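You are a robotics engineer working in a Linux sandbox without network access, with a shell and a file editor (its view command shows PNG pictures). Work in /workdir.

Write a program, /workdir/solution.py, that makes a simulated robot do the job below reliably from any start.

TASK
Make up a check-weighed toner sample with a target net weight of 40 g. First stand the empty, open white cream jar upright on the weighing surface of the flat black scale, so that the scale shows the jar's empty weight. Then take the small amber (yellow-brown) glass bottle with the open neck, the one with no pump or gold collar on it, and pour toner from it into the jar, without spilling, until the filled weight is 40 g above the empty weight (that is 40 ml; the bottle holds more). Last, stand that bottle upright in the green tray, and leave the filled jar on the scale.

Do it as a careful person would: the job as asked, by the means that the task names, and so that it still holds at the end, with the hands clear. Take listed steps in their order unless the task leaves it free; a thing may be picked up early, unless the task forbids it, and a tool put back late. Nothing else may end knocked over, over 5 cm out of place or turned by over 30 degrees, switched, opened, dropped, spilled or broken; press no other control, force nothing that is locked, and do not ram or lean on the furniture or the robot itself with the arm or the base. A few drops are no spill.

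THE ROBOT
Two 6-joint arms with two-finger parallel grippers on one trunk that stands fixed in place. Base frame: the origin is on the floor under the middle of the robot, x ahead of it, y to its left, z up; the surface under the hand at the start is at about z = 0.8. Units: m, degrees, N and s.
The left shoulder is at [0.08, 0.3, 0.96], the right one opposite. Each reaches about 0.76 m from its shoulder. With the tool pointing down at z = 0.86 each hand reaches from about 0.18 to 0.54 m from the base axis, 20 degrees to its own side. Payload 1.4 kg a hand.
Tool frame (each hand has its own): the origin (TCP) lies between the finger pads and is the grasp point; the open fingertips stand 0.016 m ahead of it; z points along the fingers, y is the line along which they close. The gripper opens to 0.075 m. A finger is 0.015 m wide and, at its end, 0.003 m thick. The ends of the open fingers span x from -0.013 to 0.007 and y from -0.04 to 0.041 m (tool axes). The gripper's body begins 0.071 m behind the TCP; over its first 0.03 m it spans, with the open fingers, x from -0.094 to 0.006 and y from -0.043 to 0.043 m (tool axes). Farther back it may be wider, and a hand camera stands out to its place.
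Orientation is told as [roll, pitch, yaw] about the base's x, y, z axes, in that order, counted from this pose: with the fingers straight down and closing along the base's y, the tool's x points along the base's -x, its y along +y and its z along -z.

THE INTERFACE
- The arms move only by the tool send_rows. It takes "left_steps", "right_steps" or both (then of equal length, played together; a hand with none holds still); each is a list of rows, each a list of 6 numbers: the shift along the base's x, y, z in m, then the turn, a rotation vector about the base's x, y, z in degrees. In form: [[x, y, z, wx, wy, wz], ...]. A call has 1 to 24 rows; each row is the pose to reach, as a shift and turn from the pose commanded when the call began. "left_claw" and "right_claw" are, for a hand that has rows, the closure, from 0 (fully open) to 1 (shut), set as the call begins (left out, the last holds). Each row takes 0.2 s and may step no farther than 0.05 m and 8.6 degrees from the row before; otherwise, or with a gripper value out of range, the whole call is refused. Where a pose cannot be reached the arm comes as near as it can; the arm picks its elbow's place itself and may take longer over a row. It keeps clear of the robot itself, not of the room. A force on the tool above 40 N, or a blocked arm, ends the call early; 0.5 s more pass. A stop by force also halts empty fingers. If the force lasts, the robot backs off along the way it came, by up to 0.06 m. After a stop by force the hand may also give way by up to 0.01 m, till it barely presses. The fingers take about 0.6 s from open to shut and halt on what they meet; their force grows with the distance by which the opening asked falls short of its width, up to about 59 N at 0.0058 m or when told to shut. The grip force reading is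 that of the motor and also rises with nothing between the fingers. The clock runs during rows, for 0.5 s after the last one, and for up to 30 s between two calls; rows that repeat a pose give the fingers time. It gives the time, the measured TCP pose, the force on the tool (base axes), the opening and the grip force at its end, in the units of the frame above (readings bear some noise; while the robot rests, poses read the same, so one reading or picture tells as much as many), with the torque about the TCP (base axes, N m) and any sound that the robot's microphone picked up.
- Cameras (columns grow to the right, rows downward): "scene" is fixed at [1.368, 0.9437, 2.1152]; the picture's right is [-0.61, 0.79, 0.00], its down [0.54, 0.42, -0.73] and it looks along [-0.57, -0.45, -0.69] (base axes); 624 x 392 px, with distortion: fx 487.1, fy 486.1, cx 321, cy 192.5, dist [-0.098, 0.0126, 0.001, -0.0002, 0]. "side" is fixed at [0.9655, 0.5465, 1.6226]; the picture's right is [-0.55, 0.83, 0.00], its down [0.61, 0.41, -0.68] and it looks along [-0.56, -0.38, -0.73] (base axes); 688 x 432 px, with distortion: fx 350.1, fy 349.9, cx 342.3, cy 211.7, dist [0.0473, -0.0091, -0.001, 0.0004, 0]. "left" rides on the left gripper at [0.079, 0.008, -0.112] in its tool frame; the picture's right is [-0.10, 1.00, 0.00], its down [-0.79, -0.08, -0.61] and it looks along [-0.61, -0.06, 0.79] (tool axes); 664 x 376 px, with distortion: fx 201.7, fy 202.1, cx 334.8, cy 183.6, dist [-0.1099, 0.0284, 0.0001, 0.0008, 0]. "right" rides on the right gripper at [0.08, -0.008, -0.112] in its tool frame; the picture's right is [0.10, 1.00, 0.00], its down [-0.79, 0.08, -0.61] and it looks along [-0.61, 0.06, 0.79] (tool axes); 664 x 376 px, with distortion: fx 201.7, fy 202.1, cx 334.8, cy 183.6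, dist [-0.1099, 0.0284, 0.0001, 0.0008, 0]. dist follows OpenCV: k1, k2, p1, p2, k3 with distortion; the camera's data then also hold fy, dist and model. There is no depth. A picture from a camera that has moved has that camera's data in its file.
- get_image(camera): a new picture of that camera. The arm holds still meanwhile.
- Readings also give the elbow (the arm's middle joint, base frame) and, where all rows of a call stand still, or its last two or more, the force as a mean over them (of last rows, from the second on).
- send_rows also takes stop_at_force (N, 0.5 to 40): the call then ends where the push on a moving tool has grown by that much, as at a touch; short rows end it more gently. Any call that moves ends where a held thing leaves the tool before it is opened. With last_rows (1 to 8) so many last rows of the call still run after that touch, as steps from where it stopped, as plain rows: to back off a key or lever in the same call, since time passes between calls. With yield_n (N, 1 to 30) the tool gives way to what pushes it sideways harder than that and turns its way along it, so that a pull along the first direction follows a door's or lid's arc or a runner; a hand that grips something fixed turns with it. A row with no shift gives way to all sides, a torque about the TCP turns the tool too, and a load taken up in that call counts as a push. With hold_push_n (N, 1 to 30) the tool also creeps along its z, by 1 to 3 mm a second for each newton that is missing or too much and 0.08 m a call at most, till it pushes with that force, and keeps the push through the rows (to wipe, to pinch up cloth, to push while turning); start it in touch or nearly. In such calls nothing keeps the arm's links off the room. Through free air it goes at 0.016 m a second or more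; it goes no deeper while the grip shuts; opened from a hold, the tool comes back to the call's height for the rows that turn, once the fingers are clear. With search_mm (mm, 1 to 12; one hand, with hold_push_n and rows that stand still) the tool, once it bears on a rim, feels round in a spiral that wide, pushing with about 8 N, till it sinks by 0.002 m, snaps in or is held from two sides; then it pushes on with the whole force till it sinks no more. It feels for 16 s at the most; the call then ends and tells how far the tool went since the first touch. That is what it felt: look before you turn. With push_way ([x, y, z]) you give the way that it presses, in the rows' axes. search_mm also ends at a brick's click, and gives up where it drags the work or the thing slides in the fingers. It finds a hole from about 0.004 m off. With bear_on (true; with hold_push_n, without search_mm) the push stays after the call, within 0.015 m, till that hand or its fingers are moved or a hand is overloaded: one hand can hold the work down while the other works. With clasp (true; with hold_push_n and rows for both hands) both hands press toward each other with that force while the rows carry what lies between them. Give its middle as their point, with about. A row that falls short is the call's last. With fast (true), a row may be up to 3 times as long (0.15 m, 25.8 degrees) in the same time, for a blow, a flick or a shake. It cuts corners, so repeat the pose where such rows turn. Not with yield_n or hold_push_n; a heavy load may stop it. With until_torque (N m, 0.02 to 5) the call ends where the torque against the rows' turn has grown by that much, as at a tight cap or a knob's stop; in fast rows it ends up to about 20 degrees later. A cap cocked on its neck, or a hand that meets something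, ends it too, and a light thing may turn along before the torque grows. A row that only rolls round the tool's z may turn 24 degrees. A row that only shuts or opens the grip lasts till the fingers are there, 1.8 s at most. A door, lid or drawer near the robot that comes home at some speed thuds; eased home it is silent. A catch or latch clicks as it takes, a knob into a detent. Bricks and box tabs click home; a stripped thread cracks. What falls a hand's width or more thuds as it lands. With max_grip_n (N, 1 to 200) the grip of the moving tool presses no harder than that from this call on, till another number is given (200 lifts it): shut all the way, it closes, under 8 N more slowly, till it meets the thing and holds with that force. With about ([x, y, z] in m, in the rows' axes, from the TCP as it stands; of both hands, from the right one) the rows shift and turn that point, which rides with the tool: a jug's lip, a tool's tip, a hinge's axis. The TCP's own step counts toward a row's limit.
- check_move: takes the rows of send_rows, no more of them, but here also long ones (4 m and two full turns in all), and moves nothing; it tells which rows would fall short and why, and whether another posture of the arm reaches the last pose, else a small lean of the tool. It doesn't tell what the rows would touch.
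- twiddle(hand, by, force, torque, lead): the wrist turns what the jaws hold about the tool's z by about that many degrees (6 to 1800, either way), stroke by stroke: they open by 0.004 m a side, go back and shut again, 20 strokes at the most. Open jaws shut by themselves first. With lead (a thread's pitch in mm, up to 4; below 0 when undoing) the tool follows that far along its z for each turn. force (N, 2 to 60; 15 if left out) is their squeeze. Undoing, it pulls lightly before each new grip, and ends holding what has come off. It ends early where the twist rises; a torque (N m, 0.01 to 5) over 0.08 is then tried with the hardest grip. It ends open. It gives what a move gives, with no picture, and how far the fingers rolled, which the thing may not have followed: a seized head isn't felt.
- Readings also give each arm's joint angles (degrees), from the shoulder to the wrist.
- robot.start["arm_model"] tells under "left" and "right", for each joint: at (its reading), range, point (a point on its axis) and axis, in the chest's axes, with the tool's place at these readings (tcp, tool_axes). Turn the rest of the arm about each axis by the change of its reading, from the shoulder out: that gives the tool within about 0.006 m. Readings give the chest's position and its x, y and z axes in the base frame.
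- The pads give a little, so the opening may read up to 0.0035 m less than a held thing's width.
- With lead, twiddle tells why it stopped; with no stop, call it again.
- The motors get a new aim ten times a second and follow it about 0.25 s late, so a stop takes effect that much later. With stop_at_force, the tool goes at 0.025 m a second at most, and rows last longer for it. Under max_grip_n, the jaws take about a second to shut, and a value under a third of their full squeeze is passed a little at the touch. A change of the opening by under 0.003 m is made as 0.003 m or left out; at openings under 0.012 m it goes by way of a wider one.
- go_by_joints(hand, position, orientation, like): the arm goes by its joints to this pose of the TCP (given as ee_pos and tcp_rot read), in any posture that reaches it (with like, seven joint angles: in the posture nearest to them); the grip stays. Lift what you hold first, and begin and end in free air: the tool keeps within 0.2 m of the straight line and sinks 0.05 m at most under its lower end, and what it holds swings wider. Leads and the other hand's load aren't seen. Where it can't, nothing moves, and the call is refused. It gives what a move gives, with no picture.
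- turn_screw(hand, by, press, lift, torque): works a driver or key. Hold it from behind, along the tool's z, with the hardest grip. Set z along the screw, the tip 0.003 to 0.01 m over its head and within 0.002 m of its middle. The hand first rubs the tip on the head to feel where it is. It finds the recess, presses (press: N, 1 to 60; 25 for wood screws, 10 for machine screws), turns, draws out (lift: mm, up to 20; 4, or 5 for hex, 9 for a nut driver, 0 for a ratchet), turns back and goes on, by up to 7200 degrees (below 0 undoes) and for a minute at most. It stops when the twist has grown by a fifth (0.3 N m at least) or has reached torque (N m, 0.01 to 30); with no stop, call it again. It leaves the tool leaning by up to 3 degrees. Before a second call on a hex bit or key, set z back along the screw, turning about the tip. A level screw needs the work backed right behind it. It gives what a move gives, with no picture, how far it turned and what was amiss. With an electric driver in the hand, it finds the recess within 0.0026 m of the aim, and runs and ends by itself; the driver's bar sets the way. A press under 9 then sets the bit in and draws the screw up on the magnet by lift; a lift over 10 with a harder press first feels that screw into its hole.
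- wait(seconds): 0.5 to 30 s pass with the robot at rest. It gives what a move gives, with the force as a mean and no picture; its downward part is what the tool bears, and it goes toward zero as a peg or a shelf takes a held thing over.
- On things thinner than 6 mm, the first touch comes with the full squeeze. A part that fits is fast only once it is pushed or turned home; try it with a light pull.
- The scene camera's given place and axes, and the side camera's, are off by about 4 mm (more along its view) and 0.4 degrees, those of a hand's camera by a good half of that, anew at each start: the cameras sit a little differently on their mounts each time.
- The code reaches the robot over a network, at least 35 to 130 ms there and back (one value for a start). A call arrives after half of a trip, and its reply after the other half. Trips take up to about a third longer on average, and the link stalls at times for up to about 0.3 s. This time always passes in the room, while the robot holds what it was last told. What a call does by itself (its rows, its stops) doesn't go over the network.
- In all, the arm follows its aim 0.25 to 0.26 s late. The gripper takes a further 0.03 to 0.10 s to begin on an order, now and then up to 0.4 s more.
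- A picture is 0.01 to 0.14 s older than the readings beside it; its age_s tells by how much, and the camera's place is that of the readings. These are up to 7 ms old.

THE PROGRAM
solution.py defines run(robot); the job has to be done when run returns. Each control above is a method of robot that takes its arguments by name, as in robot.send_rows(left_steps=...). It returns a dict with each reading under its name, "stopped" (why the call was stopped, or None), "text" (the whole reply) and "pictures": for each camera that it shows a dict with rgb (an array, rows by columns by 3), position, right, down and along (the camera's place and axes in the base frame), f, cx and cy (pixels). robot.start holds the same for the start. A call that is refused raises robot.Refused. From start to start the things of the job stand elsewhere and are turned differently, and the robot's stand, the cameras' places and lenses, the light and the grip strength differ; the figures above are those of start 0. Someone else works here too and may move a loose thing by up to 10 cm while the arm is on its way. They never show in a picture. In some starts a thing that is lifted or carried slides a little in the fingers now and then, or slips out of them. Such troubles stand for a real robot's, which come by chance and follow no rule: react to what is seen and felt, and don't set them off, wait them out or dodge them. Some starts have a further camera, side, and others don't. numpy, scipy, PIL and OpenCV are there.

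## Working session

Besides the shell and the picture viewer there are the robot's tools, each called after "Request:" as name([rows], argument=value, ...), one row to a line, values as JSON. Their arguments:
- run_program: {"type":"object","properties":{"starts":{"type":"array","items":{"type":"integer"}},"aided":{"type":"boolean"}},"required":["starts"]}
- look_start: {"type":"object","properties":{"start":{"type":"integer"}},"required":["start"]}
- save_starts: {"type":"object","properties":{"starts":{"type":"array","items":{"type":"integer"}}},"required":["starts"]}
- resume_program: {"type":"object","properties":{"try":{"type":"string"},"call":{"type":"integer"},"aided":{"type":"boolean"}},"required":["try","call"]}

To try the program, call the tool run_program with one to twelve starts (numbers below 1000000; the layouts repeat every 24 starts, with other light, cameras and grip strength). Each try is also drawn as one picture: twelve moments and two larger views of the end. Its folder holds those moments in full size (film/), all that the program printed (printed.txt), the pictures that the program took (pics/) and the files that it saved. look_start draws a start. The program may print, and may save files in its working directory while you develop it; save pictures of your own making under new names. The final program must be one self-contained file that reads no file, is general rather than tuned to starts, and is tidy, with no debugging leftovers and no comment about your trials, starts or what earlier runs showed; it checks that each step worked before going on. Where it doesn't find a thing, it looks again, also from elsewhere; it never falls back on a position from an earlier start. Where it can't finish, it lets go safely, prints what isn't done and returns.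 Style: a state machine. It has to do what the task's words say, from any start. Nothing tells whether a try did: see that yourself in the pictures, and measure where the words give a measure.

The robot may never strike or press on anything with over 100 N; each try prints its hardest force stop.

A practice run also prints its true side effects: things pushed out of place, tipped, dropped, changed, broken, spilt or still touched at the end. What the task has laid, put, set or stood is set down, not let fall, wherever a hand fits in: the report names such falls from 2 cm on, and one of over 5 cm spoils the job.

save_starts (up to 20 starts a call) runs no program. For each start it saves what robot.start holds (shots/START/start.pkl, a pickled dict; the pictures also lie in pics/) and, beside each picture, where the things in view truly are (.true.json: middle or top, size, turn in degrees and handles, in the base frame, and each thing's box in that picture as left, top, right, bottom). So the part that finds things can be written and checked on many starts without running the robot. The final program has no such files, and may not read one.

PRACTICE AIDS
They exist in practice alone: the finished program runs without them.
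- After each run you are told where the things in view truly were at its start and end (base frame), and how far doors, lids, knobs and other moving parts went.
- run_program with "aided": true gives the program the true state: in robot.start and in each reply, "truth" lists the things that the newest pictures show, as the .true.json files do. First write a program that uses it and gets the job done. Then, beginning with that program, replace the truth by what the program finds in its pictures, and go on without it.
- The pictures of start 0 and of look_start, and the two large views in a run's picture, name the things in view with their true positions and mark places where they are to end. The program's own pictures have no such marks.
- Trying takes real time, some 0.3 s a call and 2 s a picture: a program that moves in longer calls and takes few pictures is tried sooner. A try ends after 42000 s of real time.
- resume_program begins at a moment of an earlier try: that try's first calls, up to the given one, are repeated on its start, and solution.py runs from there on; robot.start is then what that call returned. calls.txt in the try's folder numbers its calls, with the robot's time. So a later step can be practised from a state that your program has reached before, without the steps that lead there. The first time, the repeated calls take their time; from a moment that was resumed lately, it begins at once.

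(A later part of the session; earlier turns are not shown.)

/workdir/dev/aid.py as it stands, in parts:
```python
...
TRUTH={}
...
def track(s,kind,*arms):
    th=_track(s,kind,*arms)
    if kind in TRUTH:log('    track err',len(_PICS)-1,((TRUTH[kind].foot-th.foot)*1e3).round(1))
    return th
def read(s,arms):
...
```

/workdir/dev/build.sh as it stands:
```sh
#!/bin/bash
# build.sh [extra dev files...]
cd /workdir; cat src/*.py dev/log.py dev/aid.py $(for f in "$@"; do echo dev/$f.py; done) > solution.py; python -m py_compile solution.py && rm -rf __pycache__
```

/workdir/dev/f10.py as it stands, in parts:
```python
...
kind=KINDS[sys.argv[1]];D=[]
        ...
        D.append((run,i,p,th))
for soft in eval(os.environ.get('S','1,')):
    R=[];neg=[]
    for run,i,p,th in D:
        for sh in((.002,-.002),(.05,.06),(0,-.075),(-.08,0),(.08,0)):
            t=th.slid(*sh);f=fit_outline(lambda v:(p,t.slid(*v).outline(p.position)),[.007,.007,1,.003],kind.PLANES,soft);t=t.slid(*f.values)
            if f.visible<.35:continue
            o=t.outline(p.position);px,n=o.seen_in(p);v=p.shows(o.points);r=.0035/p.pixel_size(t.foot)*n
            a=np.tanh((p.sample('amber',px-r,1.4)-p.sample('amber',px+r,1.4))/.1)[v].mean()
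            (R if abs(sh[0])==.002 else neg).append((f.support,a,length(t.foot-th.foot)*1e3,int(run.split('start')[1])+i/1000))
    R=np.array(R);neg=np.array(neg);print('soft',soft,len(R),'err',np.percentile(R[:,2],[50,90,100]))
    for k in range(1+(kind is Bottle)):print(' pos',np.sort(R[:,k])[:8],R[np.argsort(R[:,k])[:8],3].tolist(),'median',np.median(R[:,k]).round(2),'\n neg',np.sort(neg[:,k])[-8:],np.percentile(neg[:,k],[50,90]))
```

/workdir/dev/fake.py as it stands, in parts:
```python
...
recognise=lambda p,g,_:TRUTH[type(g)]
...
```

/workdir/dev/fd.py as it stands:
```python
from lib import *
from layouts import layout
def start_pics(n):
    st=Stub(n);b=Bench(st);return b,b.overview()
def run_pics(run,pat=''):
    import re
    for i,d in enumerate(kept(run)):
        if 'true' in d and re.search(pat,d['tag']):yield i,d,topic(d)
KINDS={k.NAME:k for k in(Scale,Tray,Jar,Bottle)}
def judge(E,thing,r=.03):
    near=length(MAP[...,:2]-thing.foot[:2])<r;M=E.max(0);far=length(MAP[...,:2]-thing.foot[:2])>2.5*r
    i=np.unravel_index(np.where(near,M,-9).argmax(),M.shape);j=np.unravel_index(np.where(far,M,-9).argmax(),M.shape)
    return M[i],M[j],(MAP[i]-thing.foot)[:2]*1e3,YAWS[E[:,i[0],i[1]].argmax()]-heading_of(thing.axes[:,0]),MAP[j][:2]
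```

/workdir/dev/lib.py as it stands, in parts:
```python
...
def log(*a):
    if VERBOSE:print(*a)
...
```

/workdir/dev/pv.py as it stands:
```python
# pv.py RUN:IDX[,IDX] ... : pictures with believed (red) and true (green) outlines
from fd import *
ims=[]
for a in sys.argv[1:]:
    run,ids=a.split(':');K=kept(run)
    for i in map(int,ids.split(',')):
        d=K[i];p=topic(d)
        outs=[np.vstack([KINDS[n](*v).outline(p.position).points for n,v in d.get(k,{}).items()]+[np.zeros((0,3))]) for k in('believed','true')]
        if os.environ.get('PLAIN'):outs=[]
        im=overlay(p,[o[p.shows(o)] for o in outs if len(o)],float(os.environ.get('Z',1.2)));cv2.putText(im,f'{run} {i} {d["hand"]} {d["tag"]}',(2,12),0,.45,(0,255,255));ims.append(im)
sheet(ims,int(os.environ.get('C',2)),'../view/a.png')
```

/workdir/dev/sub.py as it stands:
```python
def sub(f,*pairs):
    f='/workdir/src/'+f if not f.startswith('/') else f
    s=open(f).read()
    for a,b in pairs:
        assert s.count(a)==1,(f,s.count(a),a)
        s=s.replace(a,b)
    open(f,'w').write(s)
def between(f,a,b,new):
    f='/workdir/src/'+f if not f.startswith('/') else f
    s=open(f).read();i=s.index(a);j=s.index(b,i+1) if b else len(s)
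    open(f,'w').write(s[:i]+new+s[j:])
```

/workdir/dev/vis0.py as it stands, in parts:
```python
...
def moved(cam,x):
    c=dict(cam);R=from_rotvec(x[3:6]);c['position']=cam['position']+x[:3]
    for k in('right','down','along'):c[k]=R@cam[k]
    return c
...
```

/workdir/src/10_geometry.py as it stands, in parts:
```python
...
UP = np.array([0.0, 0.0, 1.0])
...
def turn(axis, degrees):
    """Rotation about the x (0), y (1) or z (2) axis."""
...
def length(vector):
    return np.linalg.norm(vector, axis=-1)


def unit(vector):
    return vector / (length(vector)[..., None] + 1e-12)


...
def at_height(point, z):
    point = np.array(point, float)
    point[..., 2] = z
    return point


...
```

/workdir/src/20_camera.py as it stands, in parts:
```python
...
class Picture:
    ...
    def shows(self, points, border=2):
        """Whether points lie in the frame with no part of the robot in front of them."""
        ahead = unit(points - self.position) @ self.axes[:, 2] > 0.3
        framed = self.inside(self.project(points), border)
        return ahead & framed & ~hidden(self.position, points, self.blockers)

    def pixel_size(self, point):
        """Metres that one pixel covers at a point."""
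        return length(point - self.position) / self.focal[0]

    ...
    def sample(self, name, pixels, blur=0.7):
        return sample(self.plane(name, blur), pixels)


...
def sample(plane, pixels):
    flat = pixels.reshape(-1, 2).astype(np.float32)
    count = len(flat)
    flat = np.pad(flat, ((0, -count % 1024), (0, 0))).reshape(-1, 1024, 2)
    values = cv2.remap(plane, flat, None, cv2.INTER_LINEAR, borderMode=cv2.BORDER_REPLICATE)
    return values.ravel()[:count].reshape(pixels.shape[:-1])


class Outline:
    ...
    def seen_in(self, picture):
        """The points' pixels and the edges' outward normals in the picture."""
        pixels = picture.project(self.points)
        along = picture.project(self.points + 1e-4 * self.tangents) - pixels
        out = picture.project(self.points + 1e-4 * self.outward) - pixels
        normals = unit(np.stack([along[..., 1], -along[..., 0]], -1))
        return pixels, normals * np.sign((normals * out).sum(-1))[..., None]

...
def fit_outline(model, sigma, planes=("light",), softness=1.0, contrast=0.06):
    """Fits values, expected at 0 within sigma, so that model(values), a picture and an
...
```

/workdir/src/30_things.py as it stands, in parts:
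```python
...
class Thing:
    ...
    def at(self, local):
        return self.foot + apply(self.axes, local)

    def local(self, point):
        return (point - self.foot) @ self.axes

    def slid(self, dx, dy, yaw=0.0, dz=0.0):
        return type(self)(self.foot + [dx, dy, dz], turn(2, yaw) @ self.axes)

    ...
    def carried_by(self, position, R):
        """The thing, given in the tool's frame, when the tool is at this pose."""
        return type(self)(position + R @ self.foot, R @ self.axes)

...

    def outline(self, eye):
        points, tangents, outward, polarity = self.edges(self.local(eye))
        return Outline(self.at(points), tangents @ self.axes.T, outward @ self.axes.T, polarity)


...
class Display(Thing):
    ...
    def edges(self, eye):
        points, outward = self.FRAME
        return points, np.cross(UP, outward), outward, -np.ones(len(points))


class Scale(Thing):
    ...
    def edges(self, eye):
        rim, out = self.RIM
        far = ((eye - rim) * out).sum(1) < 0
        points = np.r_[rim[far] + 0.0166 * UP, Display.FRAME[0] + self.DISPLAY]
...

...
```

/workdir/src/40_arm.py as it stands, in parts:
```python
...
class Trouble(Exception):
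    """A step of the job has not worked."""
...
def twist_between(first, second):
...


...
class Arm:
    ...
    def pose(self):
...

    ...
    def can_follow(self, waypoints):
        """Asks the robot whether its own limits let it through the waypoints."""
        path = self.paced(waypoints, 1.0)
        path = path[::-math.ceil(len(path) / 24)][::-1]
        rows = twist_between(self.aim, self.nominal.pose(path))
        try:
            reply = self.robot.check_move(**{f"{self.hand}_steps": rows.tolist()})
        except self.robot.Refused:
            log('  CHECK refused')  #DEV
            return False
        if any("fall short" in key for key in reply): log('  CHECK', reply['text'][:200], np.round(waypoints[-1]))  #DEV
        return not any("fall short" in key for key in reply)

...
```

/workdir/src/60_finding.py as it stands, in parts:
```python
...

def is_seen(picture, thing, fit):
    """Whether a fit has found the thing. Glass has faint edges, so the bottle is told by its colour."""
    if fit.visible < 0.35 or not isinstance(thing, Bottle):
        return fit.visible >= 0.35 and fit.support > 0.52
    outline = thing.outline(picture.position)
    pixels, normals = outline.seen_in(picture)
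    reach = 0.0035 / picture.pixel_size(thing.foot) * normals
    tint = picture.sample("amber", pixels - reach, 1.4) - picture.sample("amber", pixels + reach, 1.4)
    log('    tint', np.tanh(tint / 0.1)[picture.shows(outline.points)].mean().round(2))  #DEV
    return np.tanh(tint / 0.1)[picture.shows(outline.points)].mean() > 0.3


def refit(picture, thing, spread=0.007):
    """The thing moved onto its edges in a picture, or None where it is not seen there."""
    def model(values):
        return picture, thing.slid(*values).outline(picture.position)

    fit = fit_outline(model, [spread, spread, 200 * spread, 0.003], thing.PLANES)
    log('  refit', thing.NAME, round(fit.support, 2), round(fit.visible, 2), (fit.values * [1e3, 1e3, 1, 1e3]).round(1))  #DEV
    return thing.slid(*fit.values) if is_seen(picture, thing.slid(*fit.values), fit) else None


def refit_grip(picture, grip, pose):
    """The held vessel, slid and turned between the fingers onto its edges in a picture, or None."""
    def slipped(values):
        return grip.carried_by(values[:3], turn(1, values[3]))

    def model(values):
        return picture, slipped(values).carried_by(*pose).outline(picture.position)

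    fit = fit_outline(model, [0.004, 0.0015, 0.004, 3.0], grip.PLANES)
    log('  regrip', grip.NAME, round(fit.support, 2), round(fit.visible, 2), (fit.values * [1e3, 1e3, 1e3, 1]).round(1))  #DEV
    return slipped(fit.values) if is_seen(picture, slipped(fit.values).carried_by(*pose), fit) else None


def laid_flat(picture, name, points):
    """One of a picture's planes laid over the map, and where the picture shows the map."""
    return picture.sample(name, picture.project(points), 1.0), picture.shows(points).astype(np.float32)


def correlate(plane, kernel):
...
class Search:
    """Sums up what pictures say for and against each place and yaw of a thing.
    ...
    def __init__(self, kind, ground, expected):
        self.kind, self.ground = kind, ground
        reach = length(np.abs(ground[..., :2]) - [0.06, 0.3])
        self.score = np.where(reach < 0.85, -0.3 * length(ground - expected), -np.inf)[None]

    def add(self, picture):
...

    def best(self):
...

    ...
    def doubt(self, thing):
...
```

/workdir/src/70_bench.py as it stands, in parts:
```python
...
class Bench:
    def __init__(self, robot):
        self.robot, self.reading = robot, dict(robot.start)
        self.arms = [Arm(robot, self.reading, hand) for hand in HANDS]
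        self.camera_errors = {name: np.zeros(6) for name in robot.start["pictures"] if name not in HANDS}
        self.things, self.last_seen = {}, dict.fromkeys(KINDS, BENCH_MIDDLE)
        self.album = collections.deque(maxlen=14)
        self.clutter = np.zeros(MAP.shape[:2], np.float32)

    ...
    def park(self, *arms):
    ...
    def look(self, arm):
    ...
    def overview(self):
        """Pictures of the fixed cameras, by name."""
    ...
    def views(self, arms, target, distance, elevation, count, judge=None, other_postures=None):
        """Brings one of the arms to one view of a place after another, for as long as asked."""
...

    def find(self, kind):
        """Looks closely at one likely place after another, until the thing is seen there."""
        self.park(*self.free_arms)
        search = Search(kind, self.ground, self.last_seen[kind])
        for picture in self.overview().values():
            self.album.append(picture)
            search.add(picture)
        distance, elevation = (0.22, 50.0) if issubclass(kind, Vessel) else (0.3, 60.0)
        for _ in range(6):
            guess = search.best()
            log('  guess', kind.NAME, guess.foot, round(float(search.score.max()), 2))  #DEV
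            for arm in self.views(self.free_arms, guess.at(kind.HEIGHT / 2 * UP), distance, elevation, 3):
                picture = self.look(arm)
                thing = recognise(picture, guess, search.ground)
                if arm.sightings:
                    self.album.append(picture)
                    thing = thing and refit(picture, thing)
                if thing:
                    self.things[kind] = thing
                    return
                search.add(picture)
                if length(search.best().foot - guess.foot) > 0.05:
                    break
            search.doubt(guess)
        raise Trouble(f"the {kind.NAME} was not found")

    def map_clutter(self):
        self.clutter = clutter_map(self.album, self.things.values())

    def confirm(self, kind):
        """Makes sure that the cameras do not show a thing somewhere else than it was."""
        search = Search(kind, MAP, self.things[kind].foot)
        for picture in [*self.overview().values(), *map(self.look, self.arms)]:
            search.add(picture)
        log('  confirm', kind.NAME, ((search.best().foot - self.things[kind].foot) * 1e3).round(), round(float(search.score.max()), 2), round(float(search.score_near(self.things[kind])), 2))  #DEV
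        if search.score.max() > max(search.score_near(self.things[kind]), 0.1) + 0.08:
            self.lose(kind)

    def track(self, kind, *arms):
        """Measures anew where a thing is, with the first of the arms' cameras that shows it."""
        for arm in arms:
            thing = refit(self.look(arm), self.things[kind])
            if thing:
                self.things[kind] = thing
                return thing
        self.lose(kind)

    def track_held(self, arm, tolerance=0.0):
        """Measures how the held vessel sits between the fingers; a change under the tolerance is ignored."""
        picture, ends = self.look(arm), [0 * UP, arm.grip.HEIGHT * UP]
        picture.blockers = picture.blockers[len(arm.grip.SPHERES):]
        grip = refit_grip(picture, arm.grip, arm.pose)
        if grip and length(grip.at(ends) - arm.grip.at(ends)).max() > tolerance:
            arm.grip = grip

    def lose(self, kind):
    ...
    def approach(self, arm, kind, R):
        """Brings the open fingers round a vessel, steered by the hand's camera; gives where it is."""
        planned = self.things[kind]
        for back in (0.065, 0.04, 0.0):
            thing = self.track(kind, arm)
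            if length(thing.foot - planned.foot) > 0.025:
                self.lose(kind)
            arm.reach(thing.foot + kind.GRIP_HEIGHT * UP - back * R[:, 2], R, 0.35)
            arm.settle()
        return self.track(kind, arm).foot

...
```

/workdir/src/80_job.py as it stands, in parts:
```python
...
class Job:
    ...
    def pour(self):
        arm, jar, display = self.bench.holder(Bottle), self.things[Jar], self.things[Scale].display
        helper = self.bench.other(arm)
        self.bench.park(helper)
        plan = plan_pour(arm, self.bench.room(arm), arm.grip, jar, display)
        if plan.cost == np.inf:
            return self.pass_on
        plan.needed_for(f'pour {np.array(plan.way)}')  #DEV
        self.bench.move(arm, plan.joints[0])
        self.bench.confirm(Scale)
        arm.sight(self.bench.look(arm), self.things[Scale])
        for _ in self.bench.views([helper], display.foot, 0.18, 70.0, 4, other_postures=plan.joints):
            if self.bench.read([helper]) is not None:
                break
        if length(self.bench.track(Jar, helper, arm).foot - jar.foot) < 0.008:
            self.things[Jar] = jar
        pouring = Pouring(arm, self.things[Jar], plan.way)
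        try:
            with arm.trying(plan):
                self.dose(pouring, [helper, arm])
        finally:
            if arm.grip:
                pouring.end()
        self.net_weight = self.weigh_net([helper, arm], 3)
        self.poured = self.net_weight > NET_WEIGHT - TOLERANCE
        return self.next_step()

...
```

```bash
cd /workdir/dev && python - <<'E'
from sub import *
sub('30_things.py',('''    def outline(self, eye):
        points, tangents, outward, polarity = self.edges(self.local(eye))
''','''    def outline(self, eye, like=None):
        """The edges that an eye sees of the thing, or the same ones as it sees of one close by."""
        points, tangents, outward, polarity = self.edges((like or self).local(eye))
'''))
sub('60_finding.py',("thing.slid(*values).outline(picture.position)","thing.slid(*values).outline(picture.position, thing)"),
("slipped(values).carried_by(*pose).outline(picture.position)","slipped(values).carried_by(*pose).outline(picture.position, grip.carried_by(*pose))"))
sub('/workdir/dev/f10.py',("f=fit_outline(lambda v:(p,t.slid(*v).outline(p.position)),[.007,.007,1,.003],kind.PLANES,soft);t=t.slid(*f.values)","f=fit_outline(lambda v:(p,mod(t,v,p)),[.007,.007,1,zs,sw],kind.PLANES,soft);t=t.slid(*f.values[:4])"),
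("for soft in eval(os.environ.get('S','1,')):","""def mod(t,v,p):
    o=t.slid(*v[:4]).outline(p.position,t);o.points=o.points+v[4]*o.outward;return o
for soft,zs,sw in eval(os.environ.get('S','(1,.003,1e-6),')):"""),("print('soft',soft,","print('soft',soft,zs,sw,"))
E
S='(1,.003,1e-6),(1.5,.003,1e-6),(2,.003,1e-6)' python f10.py jar $(cd ../runs; ls -d 014*); S='(1,.003,1e-6),(1,.003,.001),(1,.0015,.001),(1.5,.0015,.001),(1,.0008,.001)' python f10.py bottle $(cd ../runs; ls -d 014*) | grep soft; python pv.py 014_start29:19,22 014_start27:48,50 014_start30:22,42
```

```text
soft 1 0.003 1e-06 66 err [3.29 5.76 7.32]
 pos [0.51 0.53 0.56 0.56 0.59 0.59 0.6  0.66] [27.035, 40.047, 40.058, 30.029, 40.04, 40.059, 40.039, 40.029] median 0.85 
 neg [0.41 0.41 0.42 0.44 0.44 0.44 0.47 0.5 ] [0.18 0.31]
soft 1.5 0.003 1e-06 66 err [3.52 5.76 7.23]
 pos [0.49 0.51 0.56 0.56 0.62 0.66 0.66 0.67] [40.058, 40.04, 40.039, 30.029, 40.046, 40.029, 40.059, 27.035] median 0.88 
 neg [0.47 0.47 0.47 0.5  0.53 0.53 0.55 0.56] [0.22 0.37]
soft 2 0.003 1e-06 66 err [3.6  6.02 8.89]
 pos [0.52 0.54 0.54 0.59 0.59 0.64 0.64 0.66] [40.039, 30.029, 40.04, 27.035, 40.058, 40.028, 40.046, 40.029] median 0.84 
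 neg [0.52 0.53 0.56 0.56 0.59 0.59 0.66 0.69] [0.25 0.4 ]
soft 1 0.003 1e-06 25 err [ 4.81 10.55 14.05]
soft 1 0.003 0.001 25 err [ 3.57  7.53 10.52]
soft 1 0.0015 0.001 25 err [ 3.46  6.95 10.19]
soft 1.5 0.0015 0.001 25 err [3.15 6.49 7.74]
soft 1 0.0008 0.001 25 err [ 3.18  6.76 10.1 ]
```

View /workdir/view/a.png

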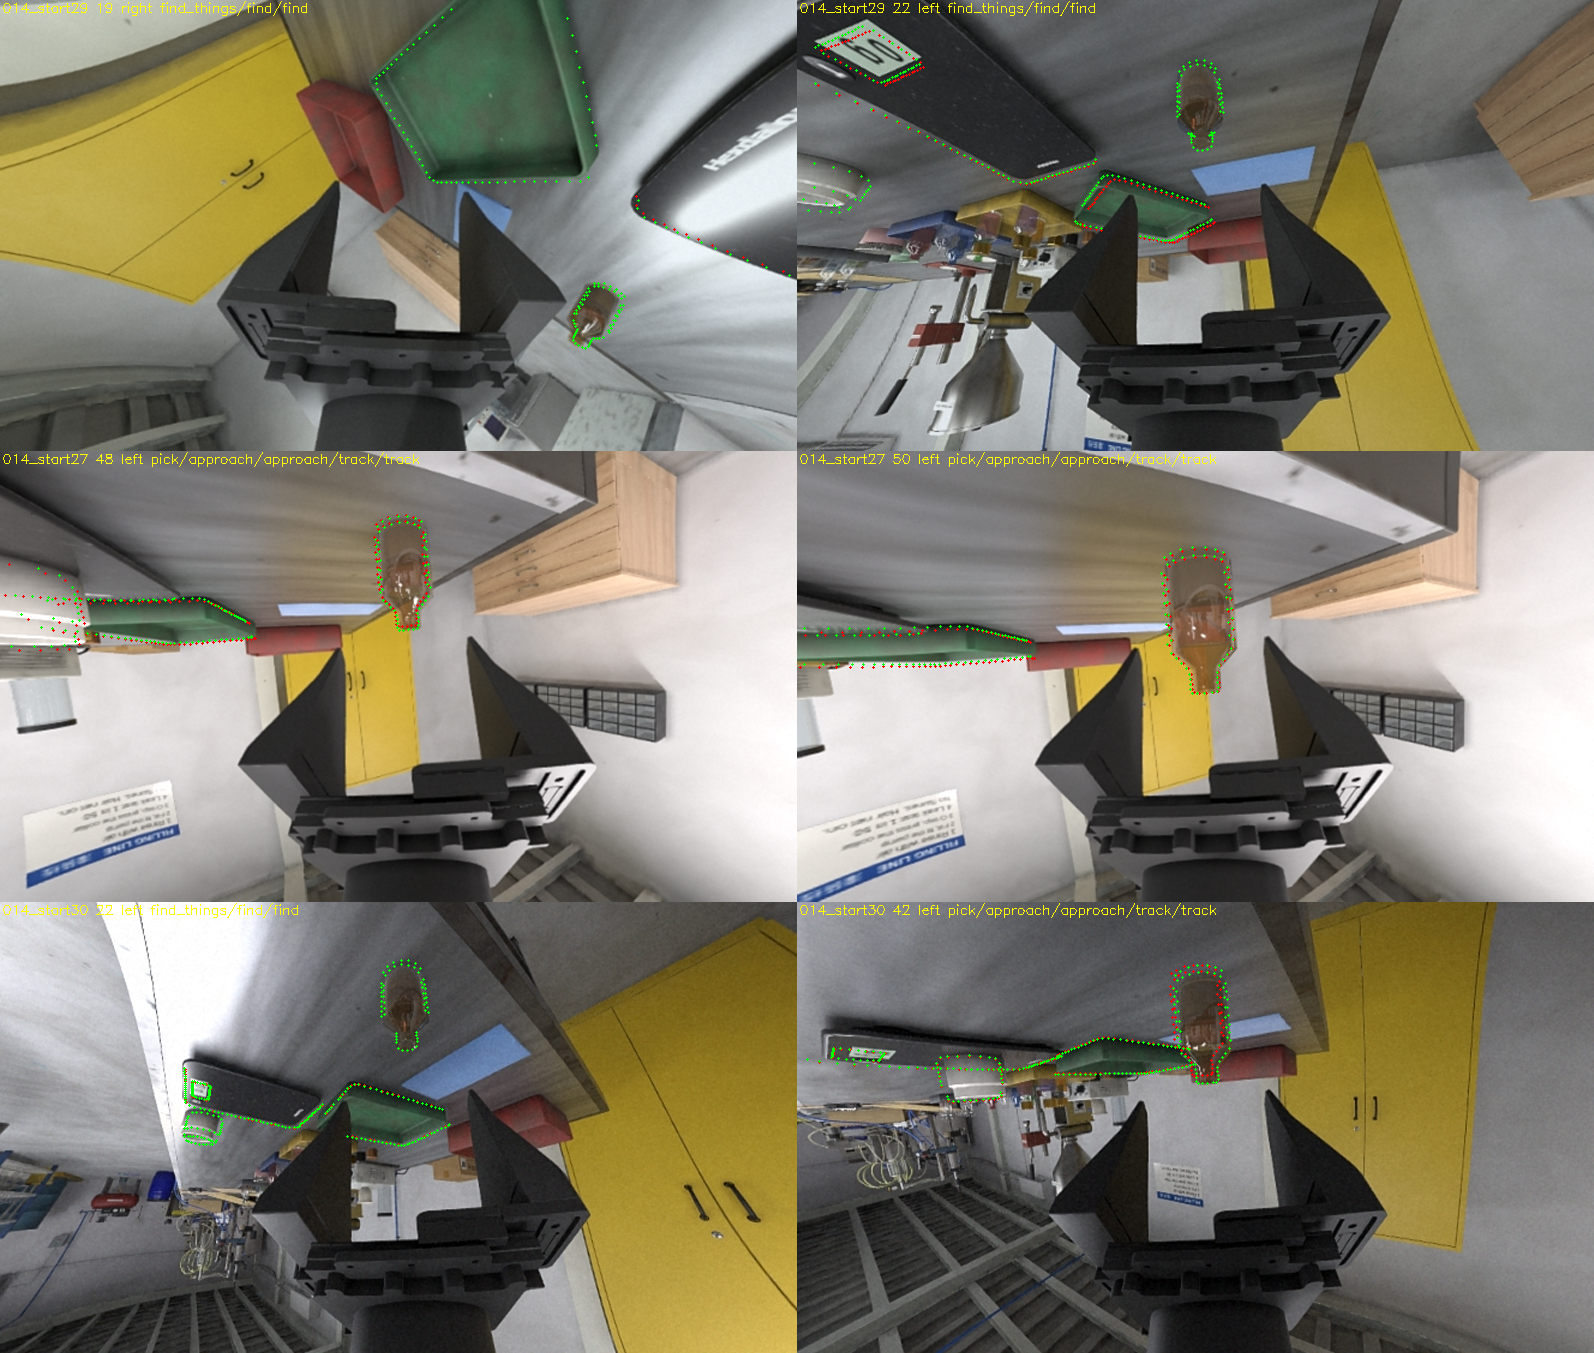

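```bash
cd /workdir/dev && python - <<'E'
from sub import *
between('60_finding.py','def is_seen(','def laid_flat','''def is_seen(picture, thing, fit):
    """Whether a fit has found the thing. Glass has faint edges, so the bottle is
    also told by its tint, wherever what lies behind it is not amber too."""
    if fit.visible < 0.35 or not isinstance(thing, Bottle):
        return fit.visible >= 0.35 and fit.support > 0.48
    outline = thing.outline(picture.position)
    pixels, normals = outline.seen_in(picture)
    reach = 0.0035 / picture.pixel_size(thing.foot) * normals
    inside, behind = picture.sample("amber", np.array([pixels - reach, pixels + reach]), 1.4)
    tint = np.where(behind < 0.28, np.tanh((inside - behind) / 0.1), 0.3)[picture.shows(outline.points)]
    log('    tint', tint.mean().round(2))  #DEV
    is_seen.tint = tint.mean()  #DEV
    return tint.mean() > 0.45 and fit.support > 0.3


def fit_thing(picture, moved, sigma):
    """The values that put the thing moved(values) on its edges in a picture, or None where
    it is not seen. Edges may all show a little inside or outside the true outline."""
    expected = moved(np.zeros(len(sigma)))

    def model(values):
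        outline = moved(values[:-1]).outline(picture.position, expected)
        outline.points += values[-1] * outline.outward
        return picture, outline

    fit = fit_outline(model, [*sigma, 0.0007], expected.PLANES, softness=1.3)
    log('  refit', expected.NAME, round(fit.support, 2), round(fit.visible, 2), (fit.values * [1e3, 1e3, 1, 1e3, 1e3]).round(1))  #DEV
    fit_thing.fit = fit  #DEV
    return fit.values[:-1] if is_seen(picture, moved(fit.values[:-1]), fit) else None


def refit(picture, thing):
    """Where a standing thing appears to be in a picture, or None."""
    values = fit_thing(picture, lambda values: thing.slid(*values), [0.007, 0.007, 1.5, 0.002])
    return None if values is None else thing.slid(*values)


def refit_grip(picture, grip, pose):
    """How a held vessel has slid and turned between the fingers in a picture, or None."""
    def slipped(dx, dy, angle, dz):
        return grip.carried_by([dx, dy, dz], turn(1, angle))

    values = fit_thing(picture, lambda values: slipped(*values).carried_by(*pose), [0.004, 0.0015, 3.0, 0.003])
    return None if values is None else slipped(*values)


''')
sub('60_finding.py',("np.where(reach < 0.85,","np.where(reach < 0.72 + np.max(kind.SIZE) / 2,"))
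between('70_bench.py','    def find(self','    def map_clutter','''    def find(self, kind):
        """Looks closely at one likely place after another, until the thing is seen there."""
        self.park(*self.free_arms)
        search = Search(kind, self.ground, self.last_seen[kind])
        for picture in self.overview().values():
            self.album.append(picture)
            search.add(picture)
        for _ in range(6):
            guess = search.best()
            log('  guess', kind.NAME, guess.foot, round(float(search.score.max()), 2))  #DEV
            thing = self.examine(guess, search)
            if thing:
                self.things[kind] = thing
                return
            search.doubt(guess)
        raise Trouble(f"the {kind.NAME} was not found")

    def examine(self, guess, search):
        """The thing near the guess, if two close views agree on it. An arm that
        does not know its errors yet can only tell roughly, and one view has to do."""
        distance, elevation = (0.22, 45.0) if isinstance(guess, Vessel) else (0.3, 60.0)
        places = []
        for arm in self.views(self.free_arms, guess.at(guess.HEIGHT / 2 * UP), distance, elevation, 4):
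            picture = self.look(arm)
            rough = recognise(picture, guess, search.ground)
            if rough and not arm.sightings:
                return rough
            if arm.sightings:
                self.album.append(picture)
            thing = rough and refit(picture, rough)
            if thing:
                for place in places:
                    if length(place - thing.foot) < 0.013:
                        return type(thing)(at_height((place + thing.foot) / 2, rough.foot[2]), thing.axes)
                places.append(thing.foot)
            search.add(picture)
            if not thing and length(search.best().foot - guess.foot) > 0.05:
                break
        return None

''')
between('70_bench.py','    def track(self','    def track_held','''    def track(self, kind, *arms):
        """Measures anew where a thing is, with the first of the arms' cameras that
        shows it. Gives the place of its foot as it appears to that arm."""
        for arm in arms:
            thing = refit(self.look(arm), self.things[kind])
            if thing:
                self.things[kind] = kind(at_height(thing.foot, self.things[kind].foot[2]), thing.axes)
                return thing.foot
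        self.lose(kind)

''')
sub('70_bench.py',('''            thing = self.track(kind, arm)
            if length(thing.foot - planned.foot) > 0.025:
                self.lose(kind)
            arm.reach(thing.foot + ''','''            foot = self.track(kind, arm)
            if length(foot - planned.foot) > 0.025:
                self.lose(kind)
            arm.reach(foot + '''),("return self.track(kind, arm).foot","return self.track(kind, arm)"),("maxlen=14","maxlen=16"))
sub('80_job.py',("self.bench.track(Jar, helper, arm).foot","self.bench.track(Jar, helper, arm)"))
sub('40_arm.py',('''        rows = twist_between(self.aim, self.nominal.pose(path))
        try:''','''        rows = twist_between(self.aim, self.nominal.pose(path))
        for before, turned in zip(rows[:, 3:], rows[1:, 3:]):
            if length(turned - before) > 180.0:
                turned -= 360.0 * unit(turned)
        try:'''))
sub('/workdir/dev/aid.py',("(TRUTH[kind].foot-th.foot)*1e3).round(1))\n    return th","(TRUTH[kind].foot-th)*1e3).round(1))\n    return th"))
between('/workdir/dev/f10.py','def mod(',None,'''R=[];neg=[]
for run,i,p,th in D:
    for sh in((.002,-.002),(.05,.06),(0,-.075),(-.08,0),(.08,0)):
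        is_seen.tint=0;t=th.slid(*sh);ok=refit(p,t);f=fit_thing.fit;t=t.slid(*f.values[:4])
        if f.visible<.35:continue
        (R if abs(sh[0])==.002 else neg).append((f.support,is_seen.tint,length(t.foot-th.foot)*1e3,int(run.split('start')[1])+i/1000,ok is not None))
R=np.array(R);neg=np.array(neg);print(len(R),'err',np.percentile(R[:,2],[50,90,100]),'missed',R[R[:,4]==0,3].tolist(),'false',neg[:,4].sum(),len(neg))
for k in range(1+(kind is Bottle)):print(' pos',np.sort(R[:,k])[:8],R[np.argsort(R[:,k])[:8],3].tolist(),'median',np.median(R[:,k]).round(2),'\\n neg',np.sort(neg[:,k])[-8:],np.percentile(neg[:,k],[50,90]))
''')
E
python f10.py jar; python f10.py bottle;  python f11.py . 011_start8 011_start1 | sed 's/np.float[0-9]*//g;s/array//g;s/[()]//g' | cut -c1-130; ./build.sh; python fake.py 16
```

```text
91 err [3.31 6.53 7.74] missed [] false 8.0 362
 pos [0.54 0.56 0.59 0.59 0.62 0.62 0.69 0.69] [8.029, 30.029, 27.035, 40.058, 40.039, 40.059, 40.029, 40.047] median 0.88 
 neg [0.5  0.5  0.5  0.5  0.5  0.5  0.51 0.53] [0.2  0.34]
42 err [ 3.88  7.73 10.34] missed [] false 26.0 168
 pos [0.44 0.46 0.46 0.46 0.48 0.48 0.48 0.49] [33.023, 27.053, 8.09, 29.022, 27.023, 29.047, 27.05, 30.022] median 0.57 
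 neg [0.44 0.46 0.48 0.51 0.52 0.54 0.57 0.6 ] [0.24 0.4 ]
 pos [0.64 0.66 0.67 0.69 0.72 0.76 0.76 0.78] [27.05, 27.049, 27.048, 8.09, 27.053, 33.023, 27.023, 27.057] median 0.85 
 neg [0.58 0.59 0.59 0.59 0.6  0.63 0.66 0.74] [0.07 0.51]
rt8 30 ce_jar/place/confirm 'jar', 0.71, 1.0, [-3.5,  0.7,  1.1, -0.7,  0.1] 1 [1., 2., 0.], 0.7 [4., 2., 1.], -0.4
rt8 33 ce_jar/place/confirm 'jar', 0.77, 1.0, [-3.3,  0.8,  0.4, -1.7,  0.1] 1 [-3., -0., -1.], -0.3 [ 0., -1.,  0.], -0.7
rt8 46 pour/confirm 'bottle', 0.49, 1.0, [ 6. , -0.1, -2.9, -4.6, -1.3] 0.92, 57 [ 5.,  1., -1.], -1.3 [-1.,  1.,  4.], 1.6
rt8 49 pour 'bottle', 0.49, 1.0, [ 6. , -0.1, -2.7, -4.5, -1.2] 0.92, 57 [ 5.,  1., -1.], -1.3 [-1.,  1.,  4.], 1.4
rt8 84 bottle/place/confirm 'bottle', 0.51, 1.0, [ 4.9,  0. , -3.7, -3.2, -1.1] 0.92, 58 [ 2.,  1., -1.], -1.1 [-2.,  1.,  2.], 2.
rt8 87 bottle/place/confirm 'bottle', 0.57, 1.0, [ 3.5,  0.2, -1.2, -1.3,  0.5] 0.6, 1 [ 6.,  0., -3.], -0.9 [ 3., -0., -1.], -0.3
rt1 34 ce_jar/place/confirm 'jar', 0.75, 1.0, [ 0.2, -0.8,  1.5,  0.6,  0.1] 1 [-1., -0.,  2.], 1.1 [-2.,  1.,  1.], -0.4
rt1 37 ce_jar/place/confirm 'jar', 0.75, 1.0, [ 0.5, -0.9,  1.6,  1.1,  0.1] 1 [-0., -2.,  2.], 1.5 [-1., -1.,  1.], 0.1
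rt1 50 pour/confirm 'bottle', 0.7, 1.0, [ 4.1,  0.3, -2.3,  0.1, -0.4] 0.97, 57 [6., 0., 1.], -3.5 [ 2., -0.,  1.], -1.3
rt1 53 pour 'bottle', 0.67, 1.0, [ 4.1,  0.2, -2.3,  0. , -0.4] 0.97, 57 [6., 0., 1.], -3.5 [ 2., -0.,  1.], -1.3
rt1 63 weigh/read/read 'bottle', 0.67, 1.0, [ 5.5,  0.2, -0.9, -1.4, -1. ] 0.96, 83 [ 6., -1.,  2.], -4.2 [ 0., -1.,  4.], -3.4
rt1 65 weigh/read/read 'bottle', 0.71, 1.0, [ 5.4,  0.1, -1.5, -1.4, -1. ] 0.96, 83 [ 6., -1.,  2.], -4.2 [ 0., -1.,  4.], -2.8
rt1 66 pour/confirm 'bottle', 0.57, 1.0, [ 4.2,  0.2, -2.2,  0.2, -0.4] 0.98, 57 [4., 0., 3.], -4.3 [-0.,  0.,  2.], -2.2
rt1 69 pour 'bottle', 0.59, 1.0, [ 4.2,  0.2, -1.9,  0.1, -0.4] 0.98, 57 [4., 0., 3.], -4.3 [-0.,  0.,  2.], -2.4
rt1 82 weigh/read/read 'bottle', 0.62, 1.0, [ 3.8,  0.3, -4. ,  0.2, -0.6] 0.96, 94 [6., 1., 3.], -3.8 [2., 0., 3.], -0.1
rt1 92 weigh/read/read 'bottle', 0.65, 1.0, [ 4. ,  0.2, -4.6,  0.3, -0.7] 0.95, 99 [6., 1., 3.], -4.4 [2., 1., 3.], -0.2
rt1 95 weigh/read/read 'bottle', 0.63, 1.0, [ 4. ,  0.3, -4.3,  0.2, -0.7] 0.95, 99 [6., 1., 3.], -4.4 [2., 1., 3.], -0.4
rt1 97 weigh/read/read 'bottle', 0.6, 1.0, [ 4.1,  0.2, -3. ,  0.1, -0.6] 0.95, 99 [6., 1., 3.], -4.4 [2., 1., 3.], -1.6
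rt1 98 pour/confirm 'bottle', 0.6, 1.0, [ 4.1, -0. , -1.7, -0. , -0.4] 0.97, 57 [6., 1., 1.], -3.5 [2., 1., 1.], -1.9
rt1 101 pour 'bottle', 0.62, 1.0, [ 4.1, -0. , -1.8, -0. , -0.5] 0.98, 57 [6., 1., 1.], -3.5 [2., 1., 1.], -1.8
rt1 109 weigh/read/read 'bottle', 0.57, 1.0, [ 3.9,  0.2, -2.4,  0.4, -0.4] 0.98, 58 [5., 2., 1.], -4.1 [2., 1., 0.], -1.9
rt1 111 weigh/read/read 'bottle', 0.56, 1.0, [ 3.7,  0.2, -2.5,  0.6, -0.3] 0.98, 58 [5., 2., 1.], -4.1 [ 2.,  1., -0.], -1.8
rt1 113 weigh/read/read 'bottle', 0.56, 1.0, [ 4.1,  0.1, -2.5,  0.1, -0.5] 0.98, 58 [5., 2., 1.], -4.1 [1., 1., 0.], -1.8
rt1 114 bottle/place/confirm 'bottle', 0.63, 1.0, [ 4.3,  0.2, -1.6, -0.1, -0.5] 0.98, 58 [5., 1., 1.], -4.2 [1., 1., 1.], -2.7
rt1 117 bottle/place/confirm 'bottle', 0.67, 1.0, [ 3.6,  0.2, -1.2,  0.5, -0.4] 0.92, 7 [ 5., -3.,  2.], 4.1 [ 1., -3.,  2.], 2.9
The empty jar weighs 40 g.
Done: the jar on the scale holds 40 g, and the bottle stands in the tray.
16 sim 247.5 cpu 9
```

```bash
cd /workdir/dev && python - <<'E'
from sub import *
sub('60_finding.py',("return tint.mean() > 0.45 and fit.support > 0.3","return tint.mean() > 0.55 and fit.support > 0.37"),("fit.support > 0.48","fit.support > 0.5"),
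("def fit_thing(picture, moved, sigma):","def fit_thing(picture, moved, sigma, swell):"),("[*sigma, 0.0007]","[*sigma, swell]"),
("Edges may all show a little inside or outside the true outline.","Its edges may all show about `swell` inside or outside the true outline."),
("[0.007, 0.007, 1.5, 0.002])","[0.007, 0.007, 1.5, 0.002],\n                       0.5 * picture.pixel_size(thing.foot))"),("[0.004, 0.0015, 3.0, 0.003])","\n                       [0.004, 0.0015, 3.0, 0.003], 0.0001)"),("carried_by(*pose), \n","carried_by(*pose),\n"))
E
python f10.py bottle; ./build.sh
```

```text
42 err [ 4.1   8.21 10.26] missed [] false 15.0 168
 pos [0.43 0.44 0.46 0.48 0.48 0.48 0.49 0.49] [8.09, 29.022, 27.053, 27.05, 30.022, 29.047, 21.021, 27.023] median 0.57 
 neg [0.44 0.45 0.48 0.48 0.52 0.54 0.54 0.59] [0.23 0.38]
 pos [0.65 0.66 0.66 0.69 0.72 0.75 0.75 0.78] [27.05, 27.048, 27.049, 8.09, 27.053, 33.023, 27.023, 27.057] median 0.85 
 neg [0.58 0.58 0.59 0.6  0.6  0.65 0.66 0.74] [0.06 0.52]
```

Request:
run_program(starts=[24,40,32,25], aided=true)

```text
start 24: the program ran to its end; ended at 394 s after 351 calls; force stops 0; side effects: none; picture: runs/015_start24/film.png
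truly, at the start (base frame, m): cream jar middle [0.33, -0.179, 0.828], turned -165.0 degrees; check scale pan top [0.43, 0.145, 0.818], turned -95.0 degrees; perfume bottle middle [0.366, 0.388, 0.844], turned 100.0 degrees; green pass tray top [0.731, 0.15, 0.804], turned 70.0 degrees; check scale middle [0.412, 0.146, 0.809], turned -95.0 degrees; perfume bottle middle [0.559, -0.31, 0.848], turned 67.0 degrees; perfume bottle middle [0.547, -0.429, 0.848], turned 47.0 degrees; check scale tare button middle [0.321, 0.1, 0.819], slid to -0.0 (shut 0.0, open 0.002); bottle tray middle [0.593, -0.373, 0.817], turned -95.0 degrees; bottle collar middle [0.578, -0.166, 0.892], turned -125.0 degrees; crimped bottle middle [0.578, -0.166, 0.851], turned -125.0 degrees; perfume bottle middle [0.639, -0.317, 0.848], turned 172.0 degrees; perfume bottle middle [0.627, -0.437, 0.848], turned 110.0 degrees; jar lid middle [0.523, -0.577, 0.851], turned 55.0 degrees; collar tray middle [0.619, -0.104, 0.817], turned -95.0 degrees; cream jar middle [0.523, -0.577, 0.828], turned 55.0 degrees
truly, at the end (base frame, m): cream jar middle [0.437, 0.14, 0.846], turned -85.0 degrees; check scale pan top [0.43, 0.145, 0.818], turned -95.0 degrees; perfume bottle middle [0.713, 0.142, 0.848], turned 53.0 degrees; green pass tray top [0.731, 0.15, 0.804], turned 70.0 degrees; jar lid middle [0.523, -0.577, 0.851], turned 55.0 degrees; cream jar middle [0.523, -0.577, 0.828], turned 55.0 degrees; perfume bottle middle [0.547, -0.429, 0.848], turned 47.0 degrees; perfume bottle middle [0.559, -0.31, 0.848], turned 67.0 degrees; perfume bottle middle [0.627, -0.437, 0.848], turned 110.0 degrees; bottle tray middle [0.593, -0.373, 0.817], turned -95.0 degrees; cream jar middle [0.602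, -0.701, 0.828], turned -47.0 degrees; check scale middle [0.412, 0.146, 0.809], turned -95.0 degrees; perfume bottle middle [0.639, -0.317, 0.848], turned 172.0 degrees
truly, parts that move: check scale tare button slides from 0 (shut) to 2 (open) mm: -0 at the start, -0 to -0 on the way, -0 at the end; air rinser power switch turns from 0 (shut) to 90 (open) degrees: 90 at the start, 90 to 90 on the way, 90 at the end
pick_jar: the jar is not seen where it was
The empty jar weighs 40 g.
pick_bottle: the bottle slipped out of the left hand
Done: the jar on the scale holds 40 g, and the bottle stands in the tray.

start 40: the program ran to its end; ended at 373 s after 310 calls; force stops 0; side effects: none; picture: runs/015_start40/film.png
truly, at the start (base frame, m): cream jar middle [0.73, -0.216, 0.828], turned 35.0 degrees; check scale pan top [0.599, 0.043, 0.818], turned -51.0 degrees; perfume bottle middle [0.335, 0.255, 0.844], turned -137.0 degrees; green pass tray top [0.755, 0.273, 0.804], turned -136.0 degrees; wiping cloth middle [0.606, 0.424, 0.801], its own corners [[0.578, 0.531, 0.801], [0.577, 0.53, 0.803], [0.7, 0.375, 0.803], [0.703, 0.375, 0.801]], 54% lying open; check scale tare button middle [0.554, -0.065, 0.819], slid to -0.0 (shut 0.0, open 0.002); check scale middle [0.586, 0.032, 0.809], turned -51.0 degrees; pass tray middle [0.755, 0.273, 0.817], turned -136.0 degrees
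truly, at the end (base frame, m): cream jar middle [0.574, 0.043, 0.846], turned 60.0 degrees; check scale pan top [0.599, 0.043, 0.818], turned -51.0 degrees; perfume bottle middle [0.733, 0.273, 0.848], turned -84.0 degrees; green pass tray top [0.755, 0.273, 0.804], turned -136.0 degrees; wiping cloth middle [0.606, 0.424, 0.801], its own corners [[0.578, 0.531, 0.801], [0.577, 0.53, 0.803], [0.7, 0.375, 0.803], [0.703, 0.375, 0.801]], 54% lying open
truly, parts that move: check scale tare button slides from 0 (shut) to 2 (open) mm: -0 at the start, -0 to -0 on the way, -0 at the end
The empty jar weighs 40 g.
Done: the jar on the scale holds 40 g, and the bottle stands in the tray.

start 32: the program ran to its end; ended at 347 s after 299 calls; force stops 0; side effects: none; picture: runs/015_start32/film.png
truly, at the start (base frame, m): cream jar middle [0.293, -0.174, 0.828], turned -34.0 degrees; check scale pan top [0.393, -0.03, 0.818], turned -93.0 degrees; perfume bottle middle [0.35, 0.255, 0.844], turned 90.0 degrees; green pass tray top [0.655, 0.007, 0.804], turned -20.0 degrees; bottle collar middle [0.552, -0.335, 0.892], turned -123.0 degrees; crimped bottle middle [0.552, -0.335, 0.851], turned -123.0 degrees; bottle collar middle [0.56, -0.205, 0.892], turned -175.0 degrees; crimped bottle middle [0.56, -0.205, 0.851], turned -175.0 degrees; collar tray middle [0.591, -0.272, 0.817], turned -93.0 degrees; bottle collar middle [0.626, -0.274, 0.892], turned -17.0 degrees; perfume bottle middle [0.539, -0.479, 0.848], turned 69.0 degrees; crimped bottle middle [0.626, -0.274, 0.851], turned -17.0 degrees; check scale tare button middle [0.286, -0.079, 0.819], slid to -0.0 (shut 0.0, open 0.002); wiping cloth middle [0.656, 0.245, 0.801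], its own corners [[0.708, 0.343, 0.801], [0.706, 0.342, 0.803], [0.692, 0.145, 0.803], [0.694, 0.144, 0.801]], 54% lying open; check scale middle [0.375, -0.029, 0.809], turned -93.0 degrees; perfume bottle middle [0.618, -0.484, 0.848], turned 174.0 degrees
truly, at the end (base frame, m): cream jar middle [0.399, -0.036, 0.846], turned 0.0 degrees; check scale pan top [0.393, -0.03, 0.818], turned -93.0 degrees; perfume bottle middle [0.654, -0.001, 0.848], turned 61.0 degrees; green pass tray top [0.655, 0.007, 0.804], turned -20.0 degrees; perfume bottle middle [0.539, -0.479, 0.848], turned 69.0 degrees; perfume bottle middle [0.532, -0.599, 0.848], turned 50.0 degrees; bottle collar middle [0.552, -0.335, 0.892], turned -123.0 degrees; bottle tray middle [0.575, -0.542, 0.817], turned -93.0 degrees; jar lid middle [0.513, -0.748, 0.851], turned 57.0 degrees; crimped bottle middle [0.552, -0.335, 0.851], turned -123.0 degrees; perfume bottle middle [0.618, -0.484, 0.848], turned 174.0 degrees; perfume bottle middle [0.611, -0.604, 0.848], turned 113.0 degrees; cream jar middle [0.513, -0.748, 0.828], turned 57.0 degrees; bottle collar middle [0.56, -0.205, 0.892], turned -175.0 degrees; bottle collar middle [0.626, -0.274, 0.892], turned -17.0 degrees; collar tray middle [0.591, -0.272, 0.817], turned -93.0 degrees
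truly, parts that move: check scale tare button slides from 0 (shut) to 2 (open) mm: -0 at the start, -0 to -0 on the way, -0 at the end
The empty jar weighs 40 g.
Done: the jar on the scale holds 41 g, and the bottle stands in the tray.

start 25: the program ran to its end; ended at 435 s after 364 calls; force stops 0; side effects: none; picture: runs/015_start25/film.png
truly, at the start (base frame, m): cream jar middle [0.393, -0.157, 0.828], turned 100.0 degrees; check scale pan top [0.465, -0.007, 0.818], turned -93.0 degrees; perfume bottle middle [0.546, 0.152, 0.844], turned -18.0 degrees; green pass tray top [0.726, 0.013, 0.804], turned 76.0 degrees; bottle collar middle [0.626, -0.311, 0.892], turned -123.0 degrees; crimped bottle middle [0.626, -0.311, 0.851], turned -123.0 degrees; check scale tare button middle [0.358, -0.056, 0.819], slid to -0.0 (shut 0.0, open 0.002); bottle collar middle [0.633, -0.181, 0.892], turned -175.0 degrees; crimped bottle middle [0.633, -0.181, 0.851], turned -175.0 degrees; perfume bottle middle [0.614, -0.455, 0.848], turned 70.0 degrees; collar tray middle [0.665, -0.248, 0.817], turned -93.0 degrees; check scale middle [0.447, -0.006, 0.809], turned -93.0 degrees; bottle collar middle [0.7, -0.249, 0.892], turned -17.0 degrees; crimped bottle middle [0.7, -0.249, 0.851], turned -17.0 degrees; perfume bottle middle [0.694, -0.459, 0.848], turned 174.0 degrees; wiping cloth middle [0.727, 0.27, 0.801], its own corners [[0.778, 0.368, 0.801], [0.777, 0.367, 0.803], [0.763, 0.17, 0.803], [0.766, 0.169, 0.801]], 54% lying open
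truly, at the end (base frame, m): cream jar middle [0.473, -0.013, 0.846], turned 114.0 degrees; check scale pan top [0.465, -0.007, 0.818], turned -93.0 degrees; perfume bottle middle [0.717, 0.054, 0.848], turned -16.0 degrees; green pass tray top [0.726, 0.013, 0.804], turned 76.0 degrees; perfume bottle middle [0.607, -0.575, 0.848], turned 50.0 degrees; perfume bottle middle [0.614, -0.455, 0.848], turned 70.0 degrees; jar lid middle [0.589, -0.724, 0.851], turned 58.0 degrees; bottle collar middle [0.626, -0.311, 0.892], turned -123.0 degrees; cream jar middle [0.589, -0.724, 0.828], turned 58.0 degrees; bottle tray middle [0.65, -0.517, 0.817], turned -93.0 degrees; crimped bottle middle [0.626, -0.311, 0.851], turned -123.0 degrees; perfume bottle middle [0.687, -0.579, 0.848], turned 113.0 degrees; perfume bottle middle [0.694, -0.459, 0.848], turned 174.0 degrees
truly, parts that move: check scale tare button slides from 0 (shut) to 2 (open) mm: -0 at the start, -0 to -0 on the way, -0 at the end
pick_jar: the jar slipped out of the left hand
The empty jar weighs 40 g.
pick_bottle: the bottle is not seen where it was
Done: the jar on the scale holds 40 g, and the bottle stands in the tray.
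```

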